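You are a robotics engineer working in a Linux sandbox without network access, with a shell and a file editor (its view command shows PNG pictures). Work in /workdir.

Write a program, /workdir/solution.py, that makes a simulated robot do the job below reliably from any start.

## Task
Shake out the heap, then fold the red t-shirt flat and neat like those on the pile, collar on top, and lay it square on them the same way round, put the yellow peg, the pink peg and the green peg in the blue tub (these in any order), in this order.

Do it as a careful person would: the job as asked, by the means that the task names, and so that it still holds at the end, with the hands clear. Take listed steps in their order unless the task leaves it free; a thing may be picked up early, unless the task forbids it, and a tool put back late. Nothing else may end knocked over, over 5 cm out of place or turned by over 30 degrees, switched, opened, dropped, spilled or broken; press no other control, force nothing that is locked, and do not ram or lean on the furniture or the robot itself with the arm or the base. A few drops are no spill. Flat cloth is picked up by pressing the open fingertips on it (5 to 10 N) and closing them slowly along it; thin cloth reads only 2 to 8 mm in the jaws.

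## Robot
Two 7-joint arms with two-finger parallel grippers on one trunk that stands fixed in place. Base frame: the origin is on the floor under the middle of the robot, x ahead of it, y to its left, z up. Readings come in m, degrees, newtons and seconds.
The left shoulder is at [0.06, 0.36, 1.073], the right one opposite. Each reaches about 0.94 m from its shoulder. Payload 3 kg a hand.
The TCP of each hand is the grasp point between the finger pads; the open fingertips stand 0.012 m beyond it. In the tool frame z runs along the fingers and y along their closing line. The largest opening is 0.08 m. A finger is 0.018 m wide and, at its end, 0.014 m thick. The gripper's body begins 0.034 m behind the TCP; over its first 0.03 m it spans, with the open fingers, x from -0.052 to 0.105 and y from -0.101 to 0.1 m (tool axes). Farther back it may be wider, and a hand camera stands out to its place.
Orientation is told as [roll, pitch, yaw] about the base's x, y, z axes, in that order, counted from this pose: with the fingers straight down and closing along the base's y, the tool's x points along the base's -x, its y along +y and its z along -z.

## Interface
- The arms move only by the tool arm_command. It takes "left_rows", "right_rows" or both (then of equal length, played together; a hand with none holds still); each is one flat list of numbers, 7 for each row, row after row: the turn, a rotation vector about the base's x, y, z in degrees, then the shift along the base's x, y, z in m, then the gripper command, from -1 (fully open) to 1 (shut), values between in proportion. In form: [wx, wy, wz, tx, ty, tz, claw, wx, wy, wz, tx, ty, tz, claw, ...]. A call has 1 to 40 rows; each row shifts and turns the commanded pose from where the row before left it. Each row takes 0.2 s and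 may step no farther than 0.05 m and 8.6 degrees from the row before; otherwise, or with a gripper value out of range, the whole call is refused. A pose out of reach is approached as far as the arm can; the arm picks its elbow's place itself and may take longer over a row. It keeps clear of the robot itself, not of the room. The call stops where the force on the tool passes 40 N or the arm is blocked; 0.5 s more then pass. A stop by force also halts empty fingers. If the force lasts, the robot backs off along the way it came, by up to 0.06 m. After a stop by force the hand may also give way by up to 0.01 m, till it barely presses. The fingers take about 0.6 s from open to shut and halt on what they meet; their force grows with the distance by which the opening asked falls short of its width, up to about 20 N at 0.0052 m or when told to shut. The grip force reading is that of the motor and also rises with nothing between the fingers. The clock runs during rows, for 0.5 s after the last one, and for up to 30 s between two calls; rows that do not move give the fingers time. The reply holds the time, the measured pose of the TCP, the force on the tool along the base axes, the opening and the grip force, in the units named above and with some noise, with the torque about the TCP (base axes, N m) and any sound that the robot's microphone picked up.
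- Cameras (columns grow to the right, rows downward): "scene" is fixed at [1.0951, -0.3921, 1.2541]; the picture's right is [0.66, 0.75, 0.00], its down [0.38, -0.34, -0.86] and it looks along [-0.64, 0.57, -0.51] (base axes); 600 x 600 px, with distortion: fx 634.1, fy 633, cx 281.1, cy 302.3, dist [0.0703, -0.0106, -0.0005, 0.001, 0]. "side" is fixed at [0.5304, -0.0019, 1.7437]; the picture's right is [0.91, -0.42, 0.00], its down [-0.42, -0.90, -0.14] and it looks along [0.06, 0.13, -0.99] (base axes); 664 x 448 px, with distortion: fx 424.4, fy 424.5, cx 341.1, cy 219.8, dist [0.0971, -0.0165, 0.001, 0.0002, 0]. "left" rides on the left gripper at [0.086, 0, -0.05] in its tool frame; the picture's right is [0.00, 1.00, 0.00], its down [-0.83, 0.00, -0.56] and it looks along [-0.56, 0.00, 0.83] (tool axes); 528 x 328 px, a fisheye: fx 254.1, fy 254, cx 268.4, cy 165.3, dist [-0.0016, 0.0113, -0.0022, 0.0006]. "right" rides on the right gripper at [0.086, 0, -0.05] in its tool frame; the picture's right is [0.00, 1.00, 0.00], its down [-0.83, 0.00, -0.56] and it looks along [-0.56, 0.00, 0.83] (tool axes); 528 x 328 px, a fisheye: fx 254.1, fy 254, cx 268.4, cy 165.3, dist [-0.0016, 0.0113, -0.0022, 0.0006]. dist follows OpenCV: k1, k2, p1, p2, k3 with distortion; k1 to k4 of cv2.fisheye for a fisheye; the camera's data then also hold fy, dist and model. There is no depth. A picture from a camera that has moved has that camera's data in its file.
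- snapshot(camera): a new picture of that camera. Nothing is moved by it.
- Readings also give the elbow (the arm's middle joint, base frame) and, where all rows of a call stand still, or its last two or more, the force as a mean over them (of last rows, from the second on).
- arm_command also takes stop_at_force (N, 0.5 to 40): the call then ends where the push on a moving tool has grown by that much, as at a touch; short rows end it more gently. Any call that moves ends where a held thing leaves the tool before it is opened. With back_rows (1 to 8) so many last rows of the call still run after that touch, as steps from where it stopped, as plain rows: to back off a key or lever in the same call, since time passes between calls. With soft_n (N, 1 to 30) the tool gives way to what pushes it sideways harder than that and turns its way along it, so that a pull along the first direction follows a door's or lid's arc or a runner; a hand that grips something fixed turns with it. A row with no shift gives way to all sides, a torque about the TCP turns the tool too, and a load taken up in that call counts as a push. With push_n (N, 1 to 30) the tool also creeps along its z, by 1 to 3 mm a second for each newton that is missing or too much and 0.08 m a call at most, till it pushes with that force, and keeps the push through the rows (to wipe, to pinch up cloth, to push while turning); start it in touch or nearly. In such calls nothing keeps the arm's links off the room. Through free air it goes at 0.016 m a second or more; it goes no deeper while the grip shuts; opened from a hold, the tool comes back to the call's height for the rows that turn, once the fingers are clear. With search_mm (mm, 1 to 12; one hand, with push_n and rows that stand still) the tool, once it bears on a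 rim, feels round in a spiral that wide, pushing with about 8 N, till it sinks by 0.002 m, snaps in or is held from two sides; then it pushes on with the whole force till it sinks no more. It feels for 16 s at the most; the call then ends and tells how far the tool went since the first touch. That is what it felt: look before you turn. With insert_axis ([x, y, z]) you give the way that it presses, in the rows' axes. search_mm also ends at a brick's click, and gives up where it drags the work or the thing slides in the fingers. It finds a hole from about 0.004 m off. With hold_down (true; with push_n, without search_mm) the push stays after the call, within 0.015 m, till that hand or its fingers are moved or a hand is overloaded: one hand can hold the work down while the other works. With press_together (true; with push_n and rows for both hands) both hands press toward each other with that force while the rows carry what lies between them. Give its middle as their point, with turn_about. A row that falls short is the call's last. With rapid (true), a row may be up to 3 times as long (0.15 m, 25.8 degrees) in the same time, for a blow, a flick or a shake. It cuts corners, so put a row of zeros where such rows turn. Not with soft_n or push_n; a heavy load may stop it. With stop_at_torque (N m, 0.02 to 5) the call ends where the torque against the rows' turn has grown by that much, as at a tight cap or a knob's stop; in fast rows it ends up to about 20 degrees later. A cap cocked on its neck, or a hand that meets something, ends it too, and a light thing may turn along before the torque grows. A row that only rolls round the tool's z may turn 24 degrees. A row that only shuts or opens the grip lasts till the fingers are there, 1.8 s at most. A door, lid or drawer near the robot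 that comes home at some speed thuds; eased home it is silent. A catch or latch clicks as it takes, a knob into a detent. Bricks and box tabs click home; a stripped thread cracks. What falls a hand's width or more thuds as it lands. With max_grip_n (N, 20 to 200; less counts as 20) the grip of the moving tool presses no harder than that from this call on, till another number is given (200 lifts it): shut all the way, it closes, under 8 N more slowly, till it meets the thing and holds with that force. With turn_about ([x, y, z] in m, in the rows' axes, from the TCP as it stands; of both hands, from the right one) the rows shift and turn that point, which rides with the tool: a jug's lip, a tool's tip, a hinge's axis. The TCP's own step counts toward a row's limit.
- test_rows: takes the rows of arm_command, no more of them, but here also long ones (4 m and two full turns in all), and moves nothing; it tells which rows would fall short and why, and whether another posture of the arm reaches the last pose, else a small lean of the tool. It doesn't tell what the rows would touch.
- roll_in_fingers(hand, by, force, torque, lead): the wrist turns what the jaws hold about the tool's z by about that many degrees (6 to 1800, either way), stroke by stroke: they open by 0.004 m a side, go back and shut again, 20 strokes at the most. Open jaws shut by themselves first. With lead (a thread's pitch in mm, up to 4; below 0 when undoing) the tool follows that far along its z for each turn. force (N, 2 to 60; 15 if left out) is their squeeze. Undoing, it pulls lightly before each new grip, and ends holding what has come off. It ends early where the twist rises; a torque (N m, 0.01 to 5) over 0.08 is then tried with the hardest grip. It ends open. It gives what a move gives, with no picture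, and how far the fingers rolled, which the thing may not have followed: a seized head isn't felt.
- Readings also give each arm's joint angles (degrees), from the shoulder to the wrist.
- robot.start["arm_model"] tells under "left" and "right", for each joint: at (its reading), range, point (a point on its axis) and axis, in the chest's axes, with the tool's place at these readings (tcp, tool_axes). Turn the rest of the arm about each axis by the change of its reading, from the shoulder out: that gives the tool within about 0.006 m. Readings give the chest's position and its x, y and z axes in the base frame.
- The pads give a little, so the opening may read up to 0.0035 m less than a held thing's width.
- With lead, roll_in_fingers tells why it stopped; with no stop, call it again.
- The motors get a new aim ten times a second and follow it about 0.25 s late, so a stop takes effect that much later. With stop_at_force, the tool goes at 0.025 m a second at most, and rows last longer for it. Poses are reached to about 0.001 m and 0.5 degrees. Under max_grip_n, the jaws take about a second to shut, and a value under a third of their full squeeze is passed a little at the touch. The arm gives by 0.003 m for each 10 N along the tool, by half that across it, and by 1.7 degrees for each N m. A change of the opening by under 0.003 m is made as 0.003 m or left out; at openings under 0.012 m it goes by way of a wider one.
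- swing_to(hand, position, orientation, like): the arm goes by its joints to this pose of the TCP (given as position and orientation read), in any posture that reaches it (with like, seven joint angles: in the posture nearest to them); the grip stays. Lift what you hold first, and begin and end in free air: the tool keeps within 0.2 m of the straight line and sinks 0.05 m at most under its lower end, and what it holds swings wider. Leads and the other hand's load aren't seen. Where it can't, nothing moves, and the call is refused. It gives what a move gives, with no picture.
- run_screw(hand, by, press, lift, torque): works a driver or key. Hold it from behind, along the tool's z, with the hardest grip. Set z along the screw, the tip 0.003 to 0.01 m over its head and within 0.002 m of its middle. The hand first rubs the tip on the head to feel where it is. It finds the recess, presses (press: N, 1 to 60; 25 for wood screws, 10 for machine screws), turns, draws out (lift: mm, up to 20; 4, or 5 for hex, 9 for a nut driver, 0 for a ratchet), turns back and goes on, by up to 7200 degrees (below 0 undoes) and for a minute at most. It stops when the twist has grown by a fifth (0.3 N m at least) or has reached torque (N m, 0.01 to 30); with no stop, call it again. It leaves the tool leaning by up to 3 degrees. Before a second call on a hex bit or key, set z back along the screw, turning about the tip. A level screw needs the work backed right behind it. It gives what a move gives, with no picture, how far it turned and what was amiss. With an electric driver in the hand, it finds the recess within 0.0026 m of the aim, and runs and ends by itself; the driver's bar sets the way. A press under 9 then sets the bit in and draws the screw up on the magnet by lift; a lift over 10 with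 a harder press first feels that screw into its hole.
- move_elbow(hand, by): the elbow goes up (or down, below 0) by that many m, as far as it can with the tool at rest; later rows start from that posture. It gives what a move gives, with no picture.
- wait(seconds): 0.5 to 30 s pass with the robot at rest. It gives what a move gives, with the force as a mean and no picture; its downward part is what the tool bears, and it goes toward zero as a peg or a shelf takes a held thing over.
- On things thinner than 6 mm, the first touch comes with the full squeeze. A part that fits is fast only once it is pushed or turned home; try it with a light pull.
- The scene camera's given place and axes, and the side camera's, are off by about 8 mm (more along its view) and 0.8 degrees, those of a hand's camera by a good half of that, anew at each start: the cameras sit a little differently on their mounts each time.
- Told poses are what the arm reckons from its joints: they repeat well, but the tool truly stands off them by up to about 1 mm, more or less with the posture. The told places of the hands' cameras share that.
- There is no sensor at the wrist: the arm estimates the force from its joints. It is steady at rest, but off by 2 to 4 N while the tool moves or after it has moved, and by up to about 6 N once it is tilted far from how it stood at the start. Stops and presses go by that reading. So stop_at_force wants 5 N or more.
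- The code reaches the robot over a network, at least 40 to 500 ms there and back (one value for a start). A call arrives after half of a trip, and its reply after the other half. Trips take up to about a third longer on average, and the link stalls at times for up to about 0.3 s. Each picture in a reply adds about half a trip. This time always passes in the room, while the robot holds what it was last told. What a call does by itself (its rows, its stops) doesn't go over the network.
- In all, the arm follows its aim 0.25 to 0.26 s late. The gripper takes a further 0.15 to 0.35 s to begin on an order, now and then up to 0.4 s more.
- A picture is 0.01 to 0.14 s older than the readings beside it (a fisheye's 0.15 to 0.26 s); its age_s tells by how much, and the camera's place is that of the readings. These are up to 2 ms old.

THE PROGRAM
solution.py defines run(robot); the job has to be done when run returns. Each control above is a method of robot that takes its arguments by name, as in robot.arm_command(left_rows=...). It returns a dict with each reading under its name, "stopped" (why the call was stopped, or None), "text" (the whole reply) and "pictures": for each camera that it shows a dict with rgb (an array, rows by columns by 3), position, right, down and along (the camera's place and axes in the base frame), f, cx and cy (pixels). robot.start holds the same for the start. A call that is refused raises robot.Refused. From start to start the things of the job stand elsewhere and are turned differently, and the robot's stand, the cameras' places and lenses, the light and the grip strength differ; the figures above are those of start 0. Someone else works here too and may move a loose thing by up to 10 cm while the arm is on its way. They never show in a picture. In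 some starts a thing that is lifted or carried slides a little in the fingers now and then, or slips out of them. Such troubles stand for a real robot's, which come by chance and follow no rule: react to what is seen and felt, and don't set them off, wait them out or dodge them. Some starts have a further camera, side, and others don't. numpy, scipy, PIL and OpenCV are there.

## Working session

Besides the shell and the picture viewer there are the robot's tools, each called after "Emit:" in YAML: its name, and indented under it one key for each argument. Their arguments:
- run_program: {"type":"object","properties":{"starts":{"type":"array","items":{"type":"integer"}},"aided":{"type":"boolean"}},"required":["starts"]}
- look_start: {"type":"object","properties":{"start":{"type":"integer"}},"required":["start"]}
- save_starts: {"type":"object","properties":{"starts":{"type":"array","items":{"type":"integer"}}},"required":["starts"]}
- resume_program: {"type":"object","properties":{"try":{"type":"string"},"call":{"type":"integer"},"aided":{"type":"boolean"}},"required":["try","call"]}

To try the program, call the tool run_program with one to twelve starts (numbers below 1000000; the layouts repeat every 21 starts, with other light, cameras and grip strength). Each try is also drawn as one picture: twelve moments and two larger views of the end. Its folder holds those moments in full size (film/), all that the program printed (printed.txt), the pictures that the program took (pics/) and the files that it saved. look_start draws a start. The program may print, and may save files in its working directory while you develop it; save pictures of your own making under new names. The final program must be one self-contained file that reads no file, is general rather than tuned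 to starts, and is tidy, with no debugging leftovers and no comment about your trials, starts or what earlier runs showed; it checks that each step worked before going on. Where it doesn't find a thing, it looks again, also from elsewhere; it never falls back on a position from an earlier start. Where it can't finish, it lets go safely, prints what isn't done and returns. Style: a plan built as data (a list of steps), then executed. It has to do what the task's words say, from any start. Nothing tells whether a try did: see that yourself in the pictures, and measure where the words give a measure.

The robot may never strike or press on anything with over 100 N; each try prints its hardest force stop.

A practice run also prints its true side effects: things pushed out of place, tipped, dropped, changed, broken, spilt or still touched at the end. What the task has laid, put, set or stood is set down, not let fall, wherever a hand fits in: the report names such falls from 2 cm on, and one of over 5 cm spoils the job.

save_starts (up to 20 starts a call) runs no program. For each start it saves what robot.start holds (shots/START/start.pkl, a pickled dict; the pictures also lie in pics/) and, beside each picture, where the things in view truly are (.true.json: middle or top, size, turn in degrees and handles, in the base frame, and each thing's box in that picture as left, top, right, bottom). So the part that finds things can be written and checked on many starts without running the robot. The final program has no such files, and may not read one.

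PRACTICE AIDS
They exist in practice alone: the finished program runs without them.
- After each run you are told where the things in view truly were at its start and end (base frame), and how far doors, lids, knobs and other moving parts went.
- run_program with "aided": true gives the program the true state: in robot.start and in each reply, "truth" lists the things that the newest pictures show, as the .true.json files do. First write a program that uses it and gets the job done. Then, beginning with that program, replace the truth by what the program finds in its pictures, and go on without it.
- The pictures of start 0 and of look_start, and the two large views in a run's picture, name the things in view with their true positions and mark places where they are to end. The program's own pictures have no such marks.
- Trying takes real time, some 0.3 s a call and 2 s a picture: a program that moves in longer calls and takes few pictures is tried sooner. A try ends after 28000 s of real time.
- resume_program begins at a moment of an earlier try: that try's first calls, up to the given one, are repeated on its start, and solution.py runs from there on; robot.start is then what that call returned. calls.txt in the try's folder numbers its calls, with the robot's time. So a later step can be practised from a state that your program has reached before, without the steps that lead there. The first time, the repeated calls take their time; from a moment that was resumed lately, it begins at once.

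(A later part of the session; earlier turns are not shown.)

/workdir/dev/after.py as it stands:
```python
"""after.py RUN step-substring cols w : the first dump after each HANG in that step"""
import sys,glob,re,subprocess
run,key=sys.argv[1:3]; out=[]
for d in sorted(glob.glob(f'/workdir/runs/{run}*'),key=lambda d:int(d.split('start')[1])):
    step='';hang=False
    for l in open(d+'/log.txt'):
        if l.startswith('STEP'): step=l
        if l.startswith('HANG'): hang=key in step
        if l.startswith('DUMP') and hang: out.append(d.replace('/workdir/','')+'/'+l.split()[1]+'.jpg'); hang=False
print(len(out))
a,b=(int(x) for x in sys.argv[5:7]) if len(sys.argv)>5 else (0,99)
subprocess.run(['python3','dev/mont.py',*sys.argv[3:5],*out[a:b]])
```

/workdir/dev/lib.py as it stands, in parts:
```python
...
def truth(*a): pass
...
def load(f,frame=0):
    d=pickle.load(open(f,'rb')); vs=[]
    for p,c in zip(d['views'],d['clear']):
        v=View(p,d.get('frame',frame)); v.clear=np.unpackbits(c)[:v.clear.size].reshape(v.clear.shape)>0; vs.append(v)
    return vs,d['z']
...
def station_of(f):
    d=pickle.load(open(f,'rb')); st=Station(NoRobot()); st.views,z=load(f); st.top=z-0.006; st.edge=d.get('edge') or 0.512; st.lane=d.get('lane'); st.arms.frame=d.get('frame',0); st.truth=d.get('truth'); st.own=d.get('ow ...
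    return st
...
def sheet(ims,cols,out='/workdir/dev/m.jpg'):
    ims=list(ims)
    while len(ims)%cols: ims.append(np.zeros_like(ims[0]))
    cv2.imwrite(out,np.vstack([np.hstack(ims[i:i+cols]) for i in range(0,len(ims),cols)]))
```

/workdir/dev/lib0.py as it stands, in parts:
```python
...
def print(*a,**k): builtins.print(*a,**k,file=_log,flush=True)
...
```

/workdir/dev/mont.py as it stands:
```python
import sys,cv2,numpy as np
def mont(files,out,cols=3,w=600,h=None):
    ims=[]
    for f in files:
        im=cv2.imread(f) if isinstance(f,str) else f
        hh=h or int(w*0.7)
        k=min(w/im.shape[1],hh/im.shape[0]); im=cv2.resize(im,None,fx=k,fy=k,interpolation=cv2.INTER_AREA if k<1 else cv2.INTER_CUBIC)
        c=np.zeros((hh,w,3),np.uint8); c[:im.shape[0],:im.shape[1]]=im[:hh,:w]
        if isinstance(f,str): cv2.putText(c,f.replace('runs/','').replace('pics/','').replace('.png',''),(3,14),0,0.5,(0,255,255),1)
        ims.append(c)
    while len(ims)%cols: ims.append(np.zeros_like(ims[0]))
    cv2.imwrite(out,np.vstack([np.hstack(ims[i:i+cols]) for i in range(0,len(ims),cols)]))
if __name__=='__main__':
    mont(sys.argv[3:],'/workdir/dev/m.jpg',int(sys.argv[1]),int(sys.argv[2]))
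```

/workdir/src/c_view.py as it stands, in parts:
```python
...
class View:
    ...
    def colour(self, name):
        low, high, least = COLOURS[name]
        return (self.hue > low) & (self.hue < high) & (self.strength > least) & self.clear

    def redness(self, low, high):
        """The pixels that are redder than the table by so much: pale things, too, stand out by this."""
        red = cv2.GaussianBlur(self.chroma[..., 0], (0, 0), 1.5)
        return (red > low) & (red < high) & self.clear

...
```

View /workdir/dev/m.jpg

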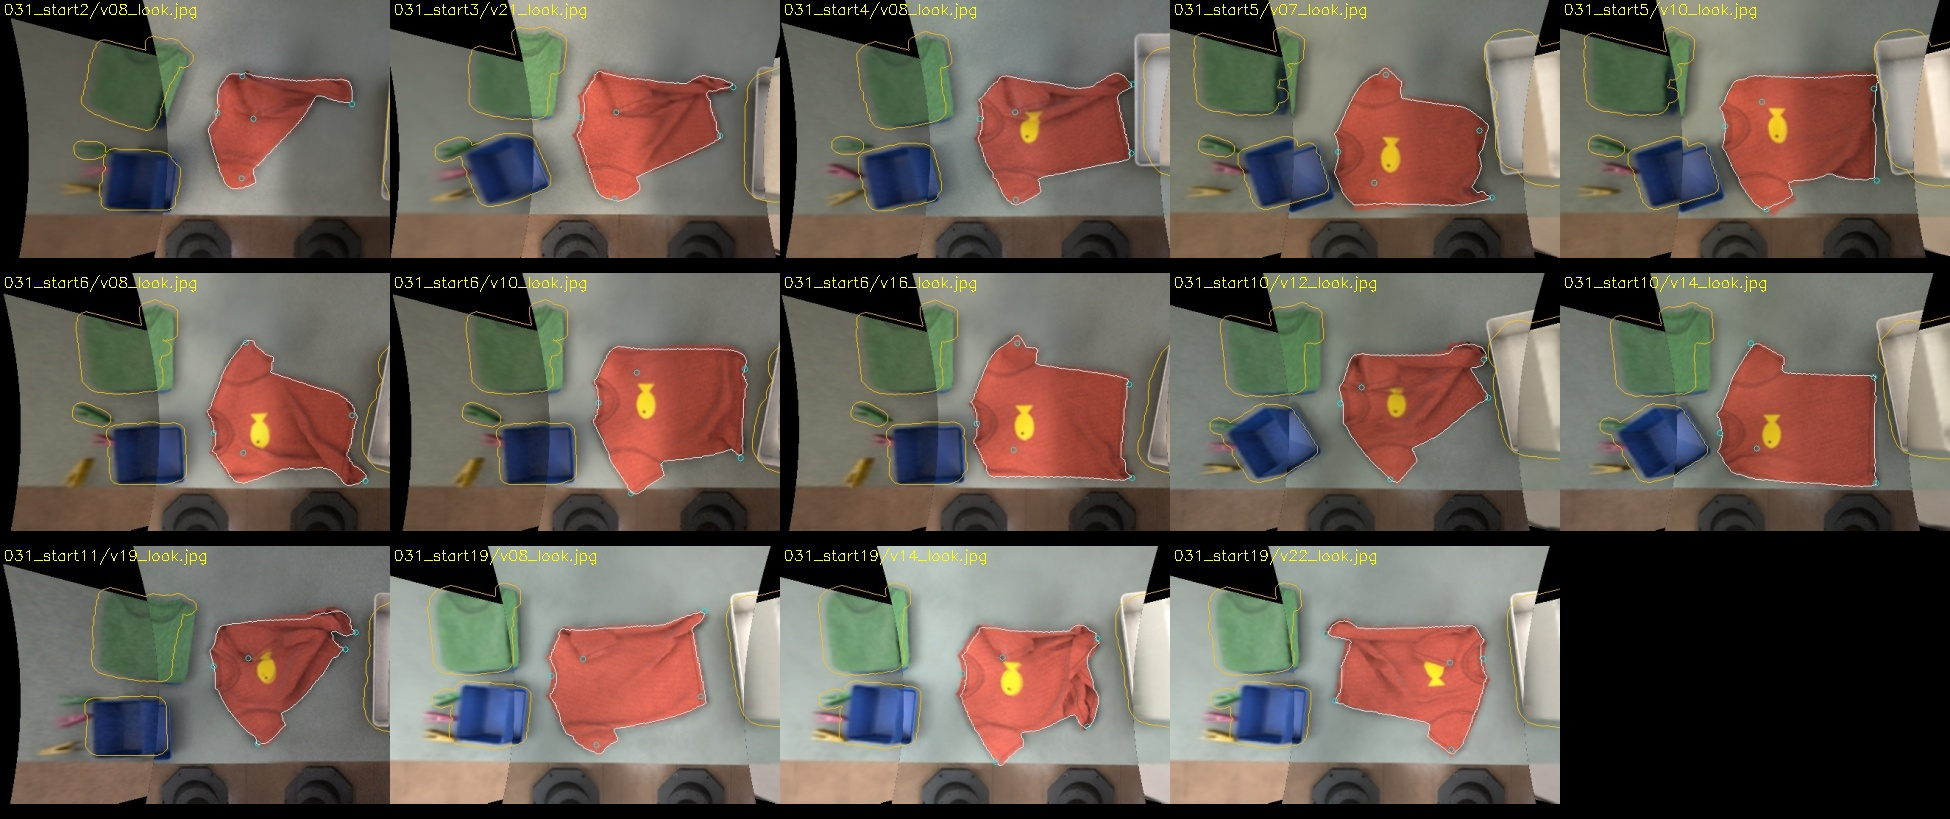

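```bash
cd /workdir && python3 dev/after.py 031 shake 6 330 0 36
```

```text
55
```

View /workdir/dev/m.jpg

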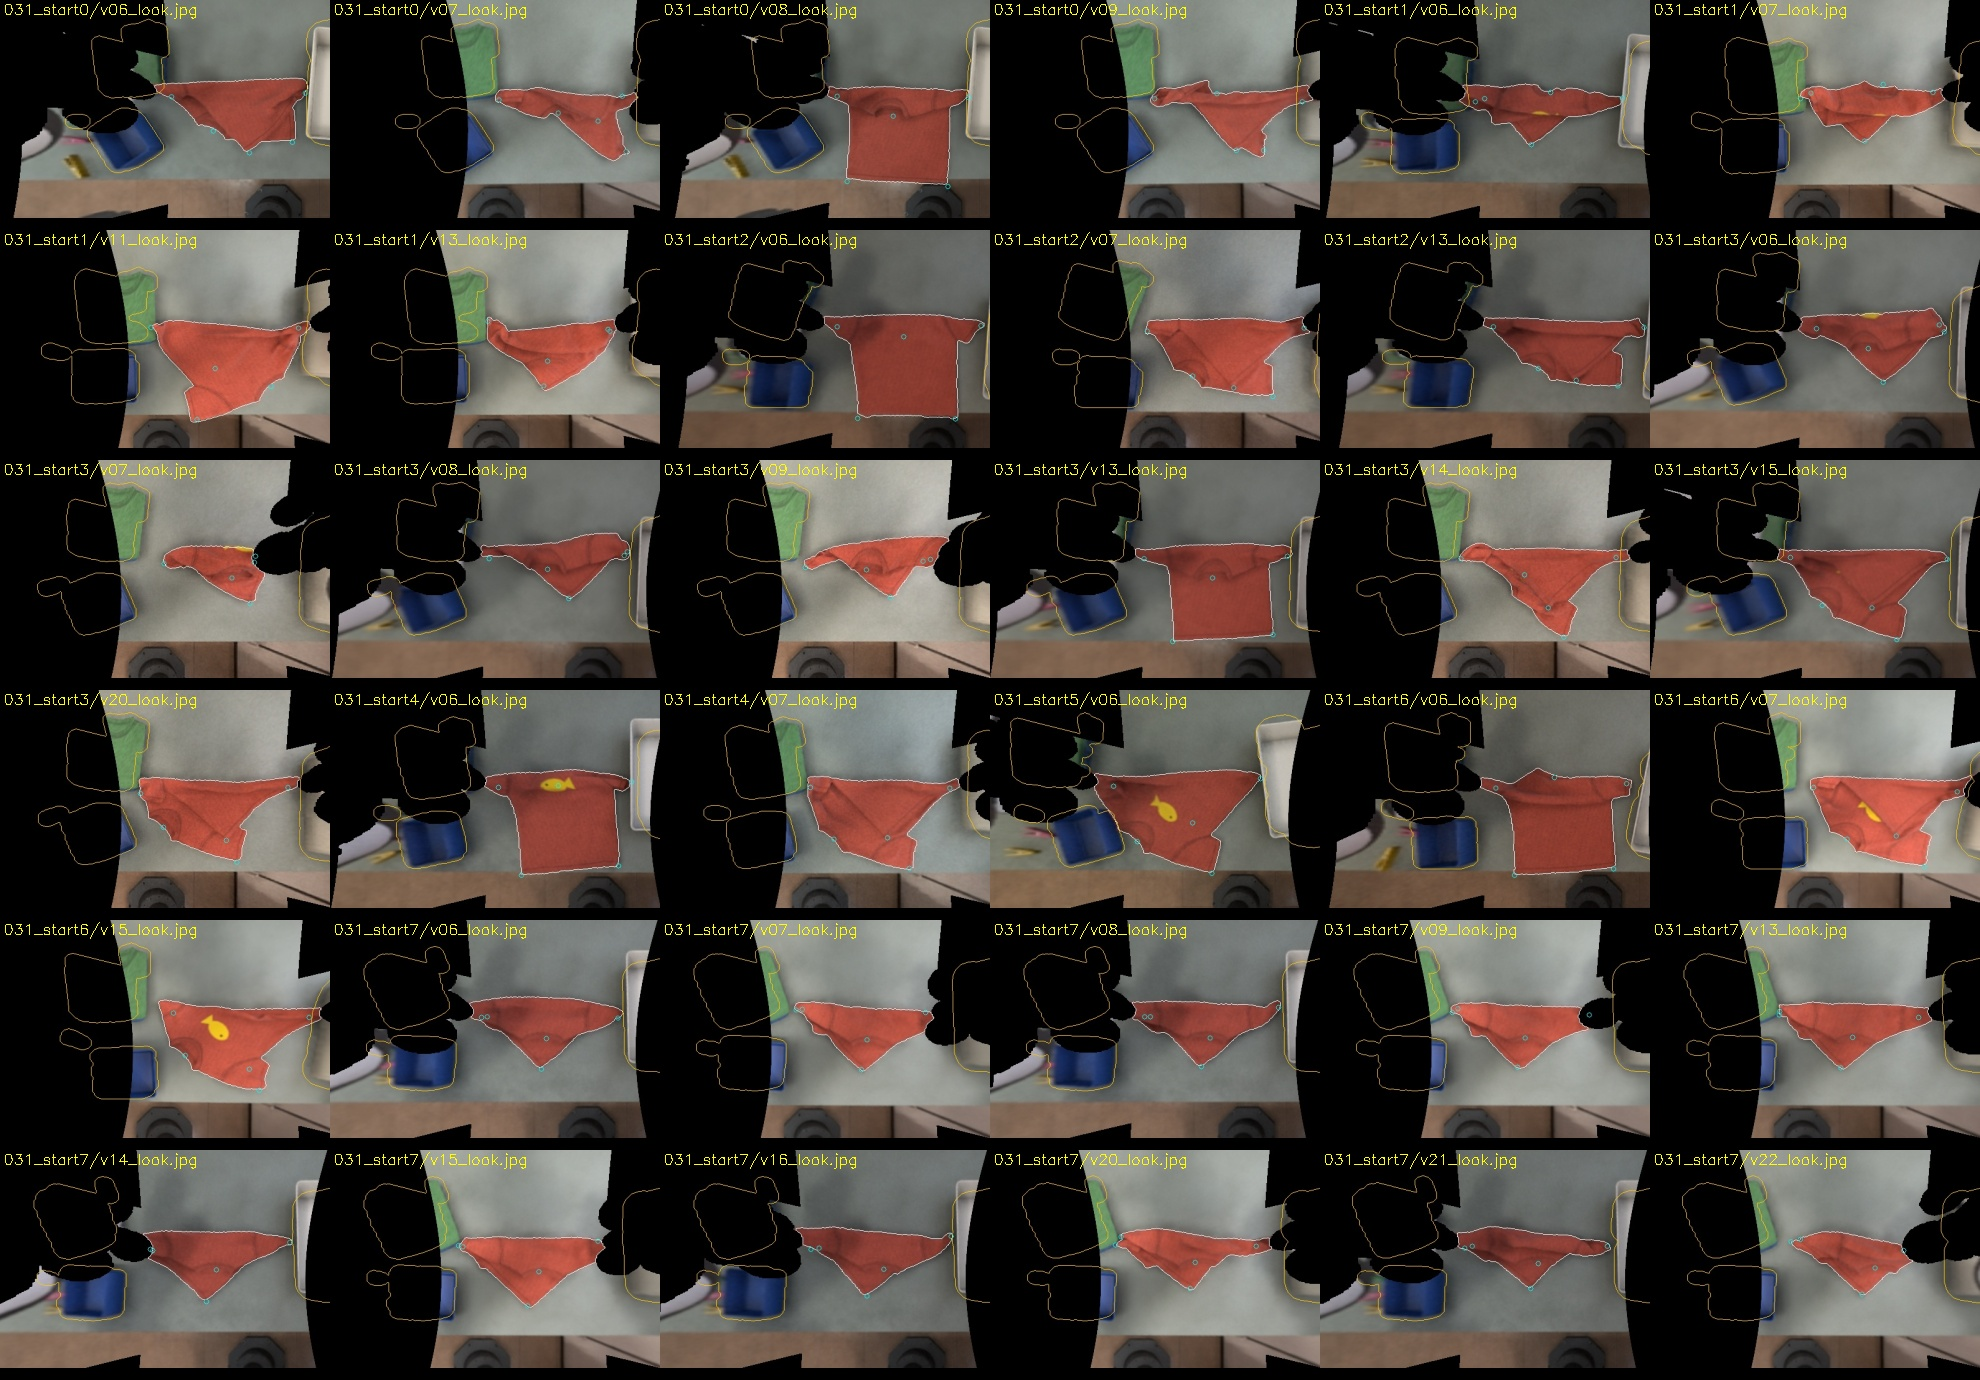

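```bash
cd /workdir && python3 dev/after.py 031 shake 6 330 36 60; for s in 0 1 2 3 4 6 7 8 11 19; do echo "== $s"; grep -B2 -E 'passed its limit|left the tool|fell short' runs/031_start$s/log.txt | grep -v SETBACK | grep -B1 -E 'passed its limit|left the tool'| cut -c1-210; done
```

```text
55
== 0
  #81 t=216.7 w=1573  L[0.784 0.09  0.783][  6   9 -75]F[-13.7   4.1  32.9] 57.0mm 0.1N  
  #82 t=218.1 w=1583 {'stop_at_force': 6} L[0.786 0.088 0.785][  8   9 -74]F[-0.2  2.2  7.3] 59.8mm 0.7N stopped in row 3 (left hand): the force on the tool passed its limit at 41 N (the readings are from after
--
TAKE left [  0.781   0.1     0.753 -81.767   2.527  10.47 ] -81.76718305919132
  #105 t=259.2 w=1708  L[0.783 0.089 0.792][  4  10 -82]F[-1.1  0.8  2.2] 59.8mm 0.0N stopped in row 12 (left hand): the force on the tool passed its limit at 40 N (the readings are from after the stop); th 
== 1
TAKE left [  0.794   0.136   0.752 -88.807  -0.208   9.998] -88.80723589184356
  #57 t=129.7 w=999  L[0.794 0.138 0.792][  0  10 -89]F[ 1.1 -1.4  2.6] 60.1mm 0.1N stopped in row 12 (left hand): the force on the tool passed its limit at 40 N (the readings are from after the stop); th 
--
  #121 t=283.2 w=2081  L[0.761 0.116 0.782][  3   9 -53]F[-7.8  1.1 32. ] 59.4mm 0.0N  
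  #122 t=284.3 w=2089 {'stop_at_force': 6} L[0.763 0.115 0.784][  4   9 -53]F[-2.8  0.4  6.5] 60.1mm 0.1N stopped in row 3 (left hand): the force on the tool passed its limit at 42 N (the readings are from afte
--
TAKE left [   0.784    0.114    0.752 -118.799    4.817    8.763] -118.79936903711098
  #132 t=299.2 w=2139  L[0.786 0.116 0.786][   0   10 -118]F[-2.1 -0.4  2.6] 60.1mm 0.2N stopped in row 12 (left hand): the force on the tool passed its limit at 40 N (the readings are from after the stop); th 
== 2
  #103 t=236.8 w=1657 {'stop_at_force': 6} L[ 0.61  -0.025  0.752][  0   0 -86]F[-0.7 -0.6 -0.4] 60.0mm 0.0N  
  #104 t=238.9 w=1668 {'push_n': 7} L[ 0.611 -0.026  0.752][  0   0 -86]F[-2.4  1.4  0.9] 9.2mm 0.4N stopped in row 5 (left hand): the force on the tool passed its limit at 40 N (the readings are from after the
--
  #119 t=274.8 w=1889 {'push_n': 7} R[ 0.799 -0.377  0.775][  0 -10 -87]F[ 0.7 -0.8  6.1] 1.2mm 36.6N  
  #120 t=276.7 w=1971  L[ 0.671 -0.119  0.888][  2  -7 -60]F[-2.2  1.3 -2.5] 40.2mm 0.0N stopped in row 7 (left hand): the force on the tool passed its limit at 40 N (the readings are from after the stop); the 
== 3
  #34 t=87.8 w=561 {'stop_at_force': 6} L[0.633 0.024 0.752][   0    0 -118]F[-1.6 -0.1  1.5] 59.8mm 0.3N  
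  #35 t=89.8 w=579 {'push_n': 7} L[0.633 0.024 0.752][   0    0 -118]F[-0.8 -0.6  5.3] 46.1mm 1.6N stopped in row 5 (left hand): the force on the tool passed its limit at 40 N (the readings are from after the s
  #36 t=91.7 w=594  L[0.633 0.024 0.753][   0    0 -118]F[-0.3 -1.6  1.4] 3.5mm 37.5N stopped in row 1 (left hand): the force on the tool passed its limit at 40 N (the readings are from after the stop); the 
--
  #93 t=244.3 w=2073 {'stop_at_force': 6} L[0.768 0.158 0.753][  0  10 -78]F[-0.5 -1.4  1.3] 59.5mm 0.1N stopped in row 6 (left hand): the force on the tool changed by as much as was asked; the commanded pose n
  #94 t=246.6 w=2080 {'push_n': 7} L[0.769 0.159 0.753][  0  10 -78]F[-4.3 -1.3  4.8] 3.6mm 37.9N stopped in row 5 (left hand): the force on the tool passed its limit at 40 N (the readings are from after the st
--
  #102 t=269.1 w=2216 {'stop_at_force': 6} R[ 0.6   -0.186  0.752][ 0  0 85]F[-0.5 -0.4  1.6] 60.0mm 0.1N  
  #103 t=271.1 w=2226 {'push_n': 7} R[ 0.599 -0.185  0.753][ 0  0 85]F[-0.3  0.3  0.5] 22.4mm 0.0N stopped in row 5 (right hand): the force on the tool passed its limit at 40 N (the readings are from after the 
--
  #114 t=301.3 w=2382 {'stop_at_force': 6} L[0.579 0.034 0.752][  0   0 -89]F[-0.8 -1.1  1.2] 60.0mm 0.1N  
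  #115 t=303.2 w=2390 {'push_n': 7} L[0.579 0.034 0.752][  0   0 -89]F[-1.2 -1.7  1.4] 56.9mm 0.0N stopped in row 5 (left hand): the force on the tool passed its limit at 40 N (the readings are from after the s
--
  #139 t=372.6 w=2695 {'stop_at_force': 6} L[0.792 0.172 0.754][  0  10 -94]F[-0.9 -2.4  3. ] 59.8mm 0.0N  
  #140 t=374.8 w=2703 {'push_n': 7} L[0.792 0.172 0.753][  0  10 -94]F[-0.5 -0.6  1.4] 48.1mm 0.0N stopped in row 5 (left hand): the force on the tool passed its limit at 40 N (the readings are from after the s
--
  #154 t=410.4 w=2840 {'stop_at_force': 6} R[ 0.789 -0.281  0.754][  0 -18 -86]F[-0.7  0.2  0.1] 60.0mm 0.1N stopped in row 6 (right hand): the force on the tool changed by as much as was asked; the commanded p
  #155 t=412.4 w=2843 {'push_n': 7} R[ 0.791 -0.281  0.754][  0 -18 -86]F[1.5 0.5 0.4] 39.4mm 3.3N stopped in row 5 (right hand): the force on the tool passed its limit at 40 N (the readings are from after the 
--
  #161 t=435.5 w=2950  L[0.631 0.085 1.256][  16   -3 -106]F[ -1.2 -15.4  -1.5] 3.5mm 10.9N R[ 0.633 -0.204  1.258][   1   16 -160]F[-0.6 13.7 -1.8] 4.7mm 37.8N  
  #162 t=436.7 w=2959 {'stop_at_force': 5} L[0.633 0.106 1.256][  16   -3 -106]F[-0.3  0.2  0. ] 0.7mm 0.0N R[ 0.635 -0.225  1.258][   1   16 -160]F[-0.1 -0.4 -0.8] 4.3mm 37.7N stopped in row 3 (left hand): the
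--
  #196 t=522.5 w=3311 {'stop_at_force': 6} R[ 0.675 -0.195  0.752][  0   0 103]F[0.7 0.  1.6] 59.6mm 0.2N  
  #197 t=524.6 w=3321 {'push_n': 7} R[ 0.675 -0.195  0.752][  0   0 103]F[-1.6 -0.5  1.2] 15.0mm 0.1N stopped in row 5 (right hand): the force on the tool passed its limit at 40 N (the readings are from after t
== 4
TAKE right [  0.681  -0.297   0.752 -78.819   0.      0.   ] 56.18139819869102
  #79 t=208.2 w=1394  R[ 0.687 -0.299  0.782][  1  -2 -79]F[-0.6  0.9  5.5] 59.5mm 0.0N stopped in row 27 (right hand): the force on the tool passed its limit at 40 N (the readings are from after the stop); t 
--
  #93 t=234.1 w=1430  R[ 0.685 -0.299  0.781][  1  -2 -76]F[-9.1 -3.  35.8] 59.5mm 0.0N  
  #94 t=235.4 w=1432 {'stop_at_force': 6} R[ 0.687 -0.299  0.782][  1  -3 -77]F[-1.7  1.4  7. ] 59.5mm 0.0N stopped in row 3 (right hand): the force on the tool passed its limit at 43 N (the readings are from a
== 6
  #34 t=84.0 w=494 {'stop_at_force': 6} L[ 0.61  -0.04   0.753][   0    0 -112]F[ 0.8 -0.8 -0.1] 59.9mm 0.1N  
  #35 t=87.6 w=525 {'push_n': 7} L[ 0.611 -0.041  0.752][   0    0 -112]F[-1.1  1.9 -1.2] 4.8mm 13.3N stopped in row 5 (left hand): the force on the tool passed its limit at 40 N (the readings are from after th
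== 7
  #82 t=235.9 w=1927 {'stop_at_force': 6} L[0.815 0.195 0.754][   0   10 -102]F[-1.   0.2  1.6] 60.0mm 0.1N stopped in row 6 (left hand): the force on the tool changed by as much as was asked; the commanded pos
  #83 t=238.2 w=1945 {'push_n': 7} L[0.814 0.195 0.754][   0   10 -103]F[-0.7  1.1  1.2] 40.5mm 2.2N stopped in row 5 (left hand): the force on the tool passed its limit at 40 N (the readings are from after the
--
  #92 t=262.4 w=1999 {'stop_at_force': 6} R[ 0.8   -0.228  0.752][  0   0 -76]F[ 1.6  0.4 -0.2] 60.0mm 0.0N  
  #93 t=264.7 w=2004 {'push_n': 7} R[ 0.799 -0.228  0.752][  0   0 -76]F[0.5 0.8 3.3] 44.0mm 0.2N stopped in row 5 (right hand): the force on the tool passed its limit at 40 N (the readings are from after the s
--
  #112 t=327.7 w=2355 {'stop_at_force': 6} R[ 0.688 -0.14   0.752][ 0  0 89]F[0.8 2.  1.6] 60.0mm 0.0N  
  #113 t=330.1 w=2365 {'push_n': 7} R[ 0.688 -0.139  0.752][ 0  0 89]F[1.1 1.3 1.6] 4.7mm 25.7N stopped in row 5 (right hand): the force on the tool passed its limit at 40 N (the readings are from after the sto
--
  #125 t=362.1 w=2521 {'stop_at_force': 6} L[0.815 0.204 0.752][ 0  0 54]F[0.  0.5 2.4] 60.0mm 0.1N  
  #126 t=364.6 w=2535 {'push_n': 7} L[0.815 0.204 0.752][ 0  0 54]F[-1.1  0.   3.8] 5.3mm 2.2N stopped in row 5 (left hand): the force on the tool passed its limit at 40 N (the readings are from after the stop)
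--
  #226 t=668.4 w=4064 {'stop_at_force': 6} L[0.8   0.161 0.752][   0    0 -103]F[-0.6 -0.6  3. ] 60.0mm 0.2N  
  #227 t=670.9 w=4080 {'push_n': 7} L[0.8   0.161 0.752][   0    0 -103]F[-0.5 -1.9  2.4] 48.5mm 0.0N stopped in row 5 (left hand): the force on the tool passed its limit at 40 N (the readings are from after th
--
  #229 t=681.3 w=4142  L[0.64  0.127 1.2  ][ 12  -5 -91]F[-1.1 -0.9  1.8] 6.3mm 4.6N R[ 0.638 -0.196  1.2  ][   1   13 -159]F[ 1.   3.4 -1.2] 4.7mm 26.5N  
  #230 t=684.5 w=4165 {'stop_at_force': 5} L[0.64  0.183 1.201][ 12  -5 -90]F[-1.6 -1.4  1.3] 0.0mm 19.2N R[ 0.639 -0.253  1.2  ][   1   13 -159]F[ 1.2  0.7 -1.5] 4.7mm 26.6N stopped in row 12 (left hand): the 
== 8
  #82 t=201.3 w=1523 {'stop_at_force': 6} L[0.775 0.178 0.753][  0  10 -76]F[-1.  -2.2  2.2] 60.0mm 0.1N  
  #83 t=203.3 w=1538 {'push_n': 7} L[0.774 0.178 0.753][  0  10 -76]F[-0.8 -1.6  0.6] 4.5mm 32.9N stopped in row 5 (left hand): the force on the tool passed its limit at 40 N (the readings are from after the st
== 11
  #91 t=241.2 w=1709 {'stop_at_force': 6} L[0.777 0.077 0.754][  0  10 -97]F[0.5 1.3 4.9] 60.0mm 0.1N  
  #92 t=243.3 w=1713 {'push_n': 7} L[0.777 0.076 0.754][  0  10 -98]F[0.4 0.1 0.9] 42.9mm 1.7N stopped in row 5 (left hand): the force on the tool passed its limit at 40 N (the readings are from after the stop)
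== 19
  #23 t=56.9 w=263 {'stop_at_force': 6} R[ 0.682 -0.097  0.752][ 0  0 91]F[0.3 0.1 1.9] 59.5mm 0.1N  
  #24 t=58.9 w=280 {'push_n': 7} R[ 0.681 -0.097  0.752][ 0  0 91]F[-1.   0.2  3.9] 19.8mm 0.9N stopped in row 5 (right hand): the force on the tool passed its limit at 40 N (the readings are from after the sto
--
  #47 t=120.3 w=849 {'stop_at_force': 6} R[ 0.558 -0.201  0.753][ 0  0 54]F[-0.8  0.6  1.6] 59.8mm 0.1N stopped in row 6 (right hand): the force on the tool changed by as much as was asked; the commanded pose n
  #48 t=123.1 w=878 {'push_n': 7} R[ 0.559 -0.2    0.753][ 0  0 54]F[-0.5  2.1  2.1] 10.6mm 0.0N stopped in row 5 (right hand): the force on the tool passed its limit at 40 N (the readings are from after the st
```

View /workdir/dev/m.jpg

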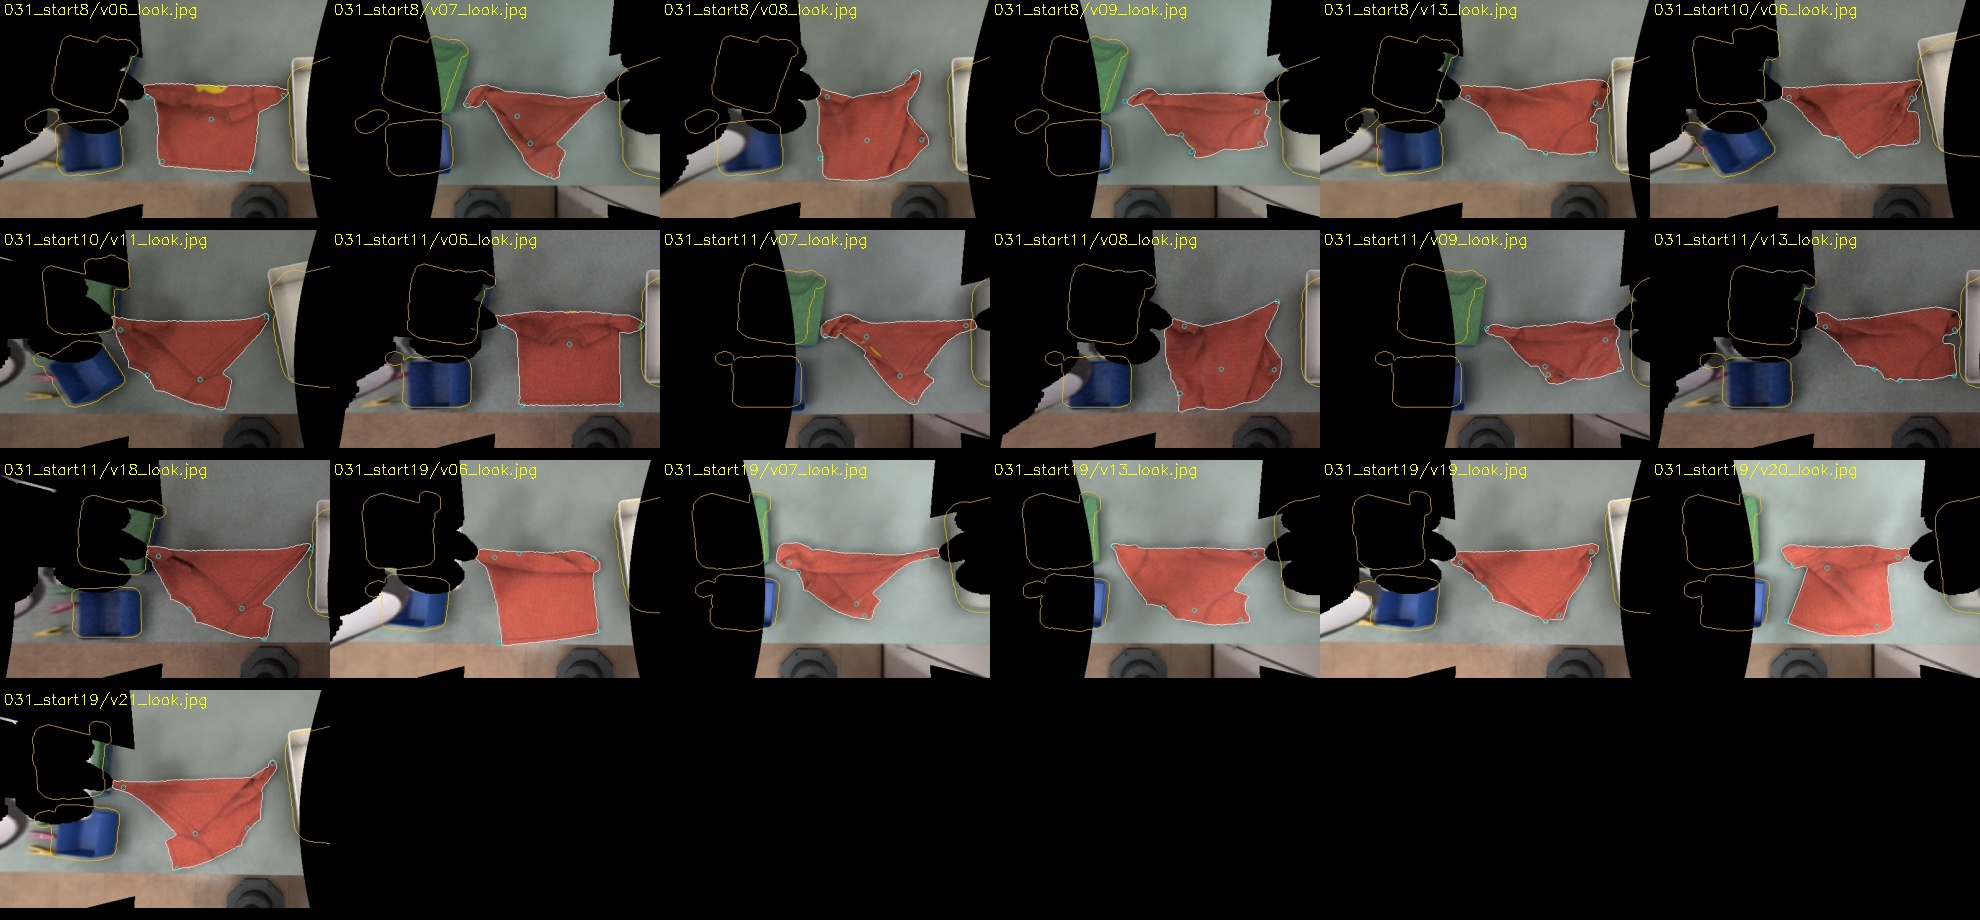

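```bash
cd /workdir && cat > dev/t_chart.py <<'E'
exec(open('/workdir/dev/lib.py').read())
import sys
ims=[]
for s in (0,1,4,5,6,10):
    st=station_of(f'/workdir/runs/031_start{s}/v02_look.pkl')
    row=[]
    for v in st.views:
        rgb=v.picture['rgb'][...,::-1].copy()
        for m,c in ((v.colour('green')|v.colour('blue'),(0,255,255)),(v.redness(0.045,0.25),(255,0,255))):
            cv2.drawContours(rgb,cv2.findContours(ndimage.binary_opening(m).astype(np.uint8),cv2.RETR_LIST,cv2.CHAIN_APPROX_NONE)[0],-1,c,1)
        ims.append(cv2.resize(rgb,(480,300)))
    print(s,{k:(t['centre'],t.get('size'),t.get('yaw')) for k,t in st.truth.items() if 'basket' in k or 'folded green' in k or k=='blue tub'})
sheet(ims,4)
E
python3 dev/t_chart.py
```

```text
0 {'blue tub': ([0.643, 0.187, 0.765], [0.12, 0.14, 0.05], -58.0)}
1 {'blue tub': ([0.632, 0.259, 0.765], [0.12, 0.14, 0.05], -89.0), 'folded green t-shirt': ([0.849, 0.23, 0.771], [0.189, 0.229, 0.021], -86.0)}
4 {'blue tub': ([0.62, 0.277, 0.765], [0.12, 0.14, 0.05], -76.0)}
5 {'blue tub': ([0.624, 0.276, 0.765], [0.12, 0.14, 0.05], -72.0), 'washing basket': ([0.791, -0.361, 0.785], [0.3, 0.22, 0.09], 8.0)}
6 {'blue tub': ([0.606, 0.209, 0.765], [0.12, 0.14, 0.05], -86.0), 'washing basket': ([0.726, -0.488, 0.785], [0.3, 0.22, 0.09], -11.0)}
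10 {'blue tub': ([0.642, 0.324, 0.765], [0.12, 0.14, 0.05], -57.0)}
```

View /workdir/dev/m.jpg

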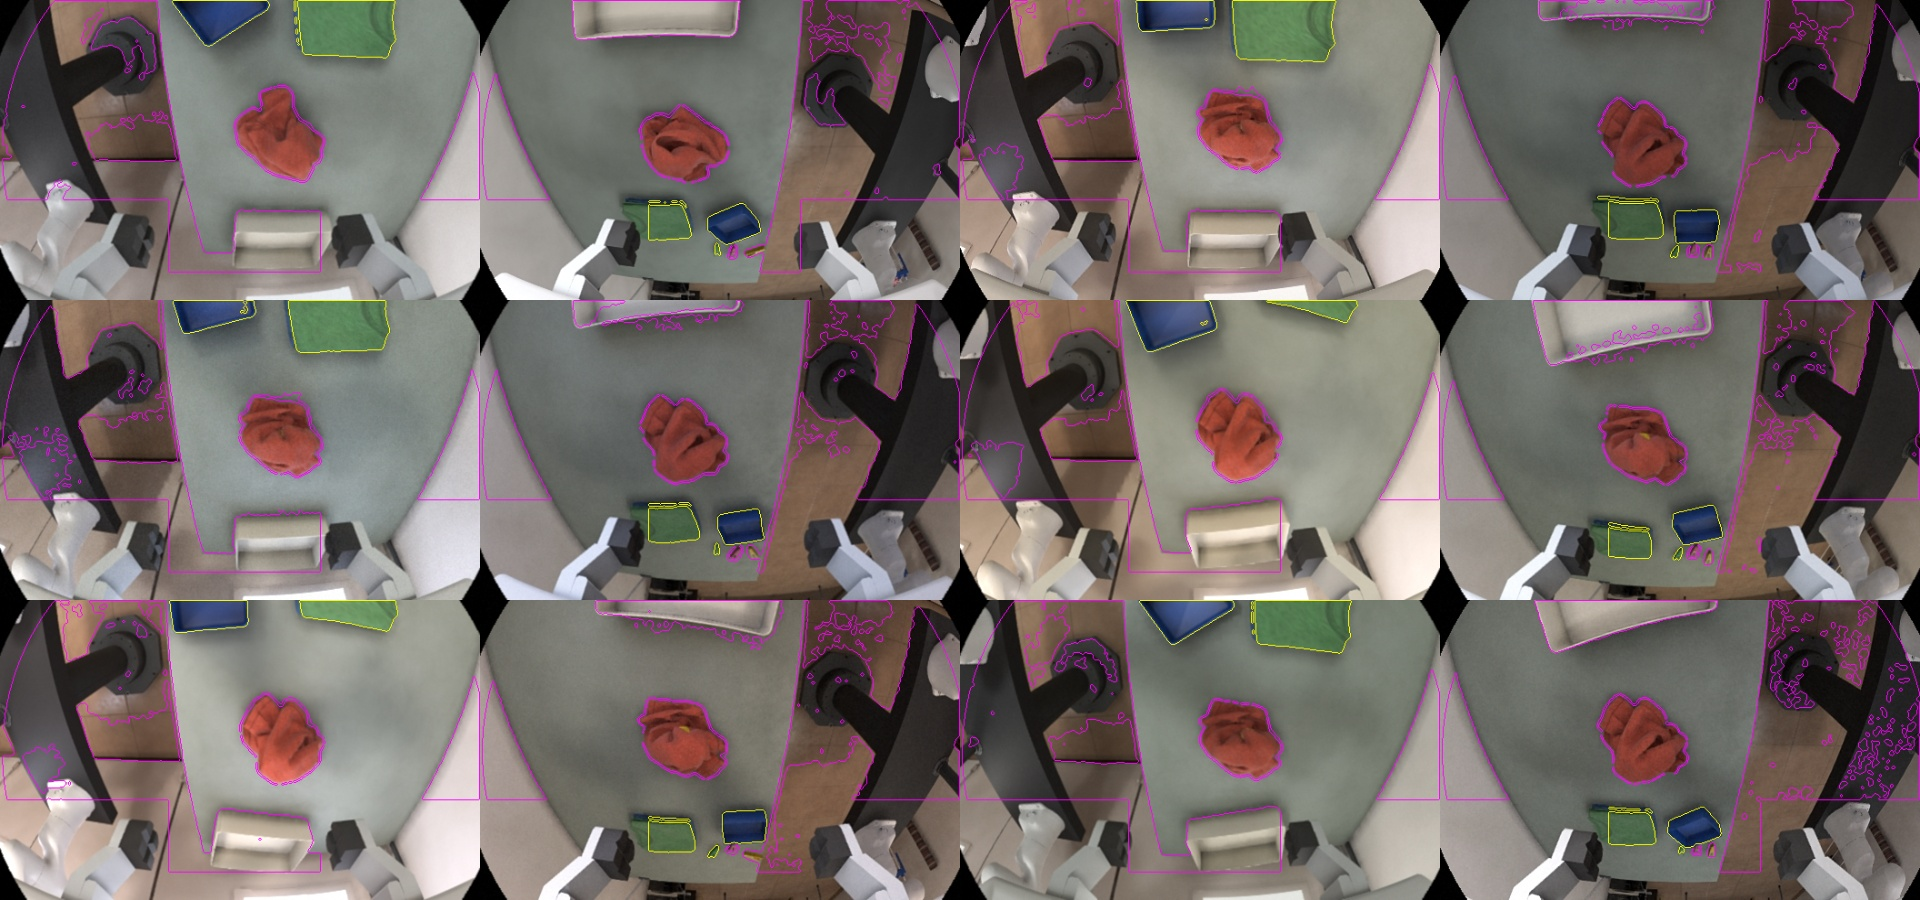

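```bash
cd /workdir && cat > dev/t_gap.py <<'E'
import glob,re,pickle,numpy as np,sys
for d in sorted(glob.glob(f'/workdir/runs/{sys.argv[1]}*'),key=lambda d:int(d.split('start')[1])):
    L=open(d+'/log.txt').read().split('\n'); out=[]
    for i,l in enumerate(L):
        if l.startswith('HANG'):
            w=float(l.split()[1]); j=next((k for k in range(i,len(L)) if L[k].startswith('  #')),None); k=next((k for k in range(i,len(L)) if L[k].startswith('DUMP')),None)
            if j is None or k is None: continue
            m=re.findall(r'([LR])\[([^\]]*)\]\[([^\]]*)\]F\[[^\]]*\] ([\d.]+)mm',L[j])
            own=pickle.load(open(d+'/'+L[k].split()[1]+'.pkl','rb'))['own']
            s=f'{w:.2f}'
            for h,p,o,g in m:
                p=np.array(p.split(),float); dd=np.linalg.norm(own[:,:2]-p[:2],axis=1)
                s+=f" {h}{g}:"+''.join('hhccn'[q] for q in range(5) if dd[q]<0.095)+f"({o.split()[2]})"
            out.append(s)
    print(d[-7:],' | '.join(out))
E
python3 dev/t_gap.py 031
```

```text
_start0 0.46 L4.4:c(-91) R6.4:h(90) | 0.43 L4.4:c(-91) R4.6:c(-46) | 0.43 L4.6:c(-121) R4.6:c(-46) | 0.47 L4.6:c(-121) R3.9:h(74)
_start1 0.48 L4.3:hc(-90) R4.3:c(90) | 0.44 L4.3:hc(-90) R5.9:c(105) | 0.50 L3.0:h(-90) R4.0:c(90) | 0.40 L4.3:c(-90) R6.3:hc(90)
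_start2 0.48 L3.4:c(-90) R4.2:c(90) | 0.48 L3.4:c(-90) R3.2:h(75) | 0.31 L2.8:hn(-107) R3.2:h(75) | 0.48 L3.2:c(-90) R4.6:h(90)
_start3 0.44 L3.4:c(-90) R5.0:hc(90) | 0.34 L3.4:c(-90) R7.1:hc(-161) | 0.44 L3.8:c(-90) R7.0:hc(-168) | 0.41 L3.8:c(-90) R6.5:hc(45) | 0.48 L4.8:c(-90) R5.2:c(90) | 0.53 L4.8:c(-90) R4.3:h(105) | 0.52 L3.8:c(-105) R4.3:h(105) | 0.50 L4.6:c(-90) R5.0:h(90) | 0.38 L3.4:n(-103) R5.0:h(86)
_start4 0.45 L4.7:c(-90) R6.0:c(90) | 0.49 L4.7:c(-90) R4.5:h(90) | 0.38 L3.5:n(-103) R4.5:h(86)
_start5 0.49 L4.1:c(-90) R4.0:h(90) | 0.36 L3.1:c(-105) R4.3:h(-60) | 0.35 L3.7:c(-76) R2.5:h(-72) | 0.42 L3.5:n(-115) R1.8:h(65)
_start6 0.45 L4.4:c(-90) R8.1:c(91) | 0.50 L4.4:c(-90) R4.1:h(31) | 0.38 L4.1:(-104) R3.3:h(31) | 0.34 L3.0:c(-62) R3.0:h(59) | 0.49 L4.8:c(-89) R3.7:h(91) | 0.37 L3.7:c(-104) R3.7:h(91)
_start7 0.44 L7.3:hc(-90) R4.3:c(90) | 0.42 L7.3:hc(-90) R5.5:c(-46) | 0.43 L4.0:hc(-90) R5.5:c(-45) | 0.43 L4.0:hc(-90) R5.5:c(-75) | 0.45 L6.3:hc(-90) R4.7:c(90) | 0.46 L3.5:hc(69) R4.7:c(90) | 0.42 L3.5:hc(69) R5.5:c(-45) | 0.44 L4.7:hc(-60) R5.5:c(-45) | 0.46 L6.7:hc(-90) R5.7:c(90) | 0.46 L7.0:hc(-90) R5.7:c(90) | 0.38 L6.7:hc(-90) R4.7:c(-161)
_start8 0.43 L5.0:c(-90) R3.7:c(90) | 0.44 L4.9:c(-90) R4.5:h(90) | 0.34 L3.5:c(-90) R4.4:h(90) | 0.43 L3.5:c(-90) R4.5:h(90) | 0.45 L4.4:c(-90) R5.3:h(90)
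start10 0.42 L3.9:c(-90) R7.0:h(90) | 0.48 L4.9:c(-74) R3.4:h(90) | 0.35 L2.6:c(-105) R3.4:h(-60) | 0.34 L3.6:c(-105) R3.4:h(-30)
start11 0.43 L4.6:c(-90) R4.0:c(90) | 0.49 L4.6:c(-90) R4.4:h(90) | 0.35 L4.4:c(-90) R4.2:h(90) | 0.41 L4.2:c(-90) R4.7:h(90) | 0.43 L4.2:c(-90) R6.3:h(90) | 0.49 L4.0:c(-90) R4.2:h(90) | 0.33 L1.7:(-106) R4.7:hh(-45)
start19 0.37 L4.6:c(-89) R3.8:c(90) | 0.49 L4.5:cn(-89) R3.0:h(91) | 0.40 L2.6:c(-104) R3.0:h(86) | 0.48 L3.4:c(-89) R3.8:h(91) | 0.29 L2.9:(-105) R3.8:h(88) | 0.44 L4.2:c(-89) R6.4:h(91) | 0.39 L4.2:c(-89) R4.2:c(91) | 0.53 L3.7:h(-89) R4.2:c(91) | 0.39 L3.7:h(-89) R3.8:n(103)
```

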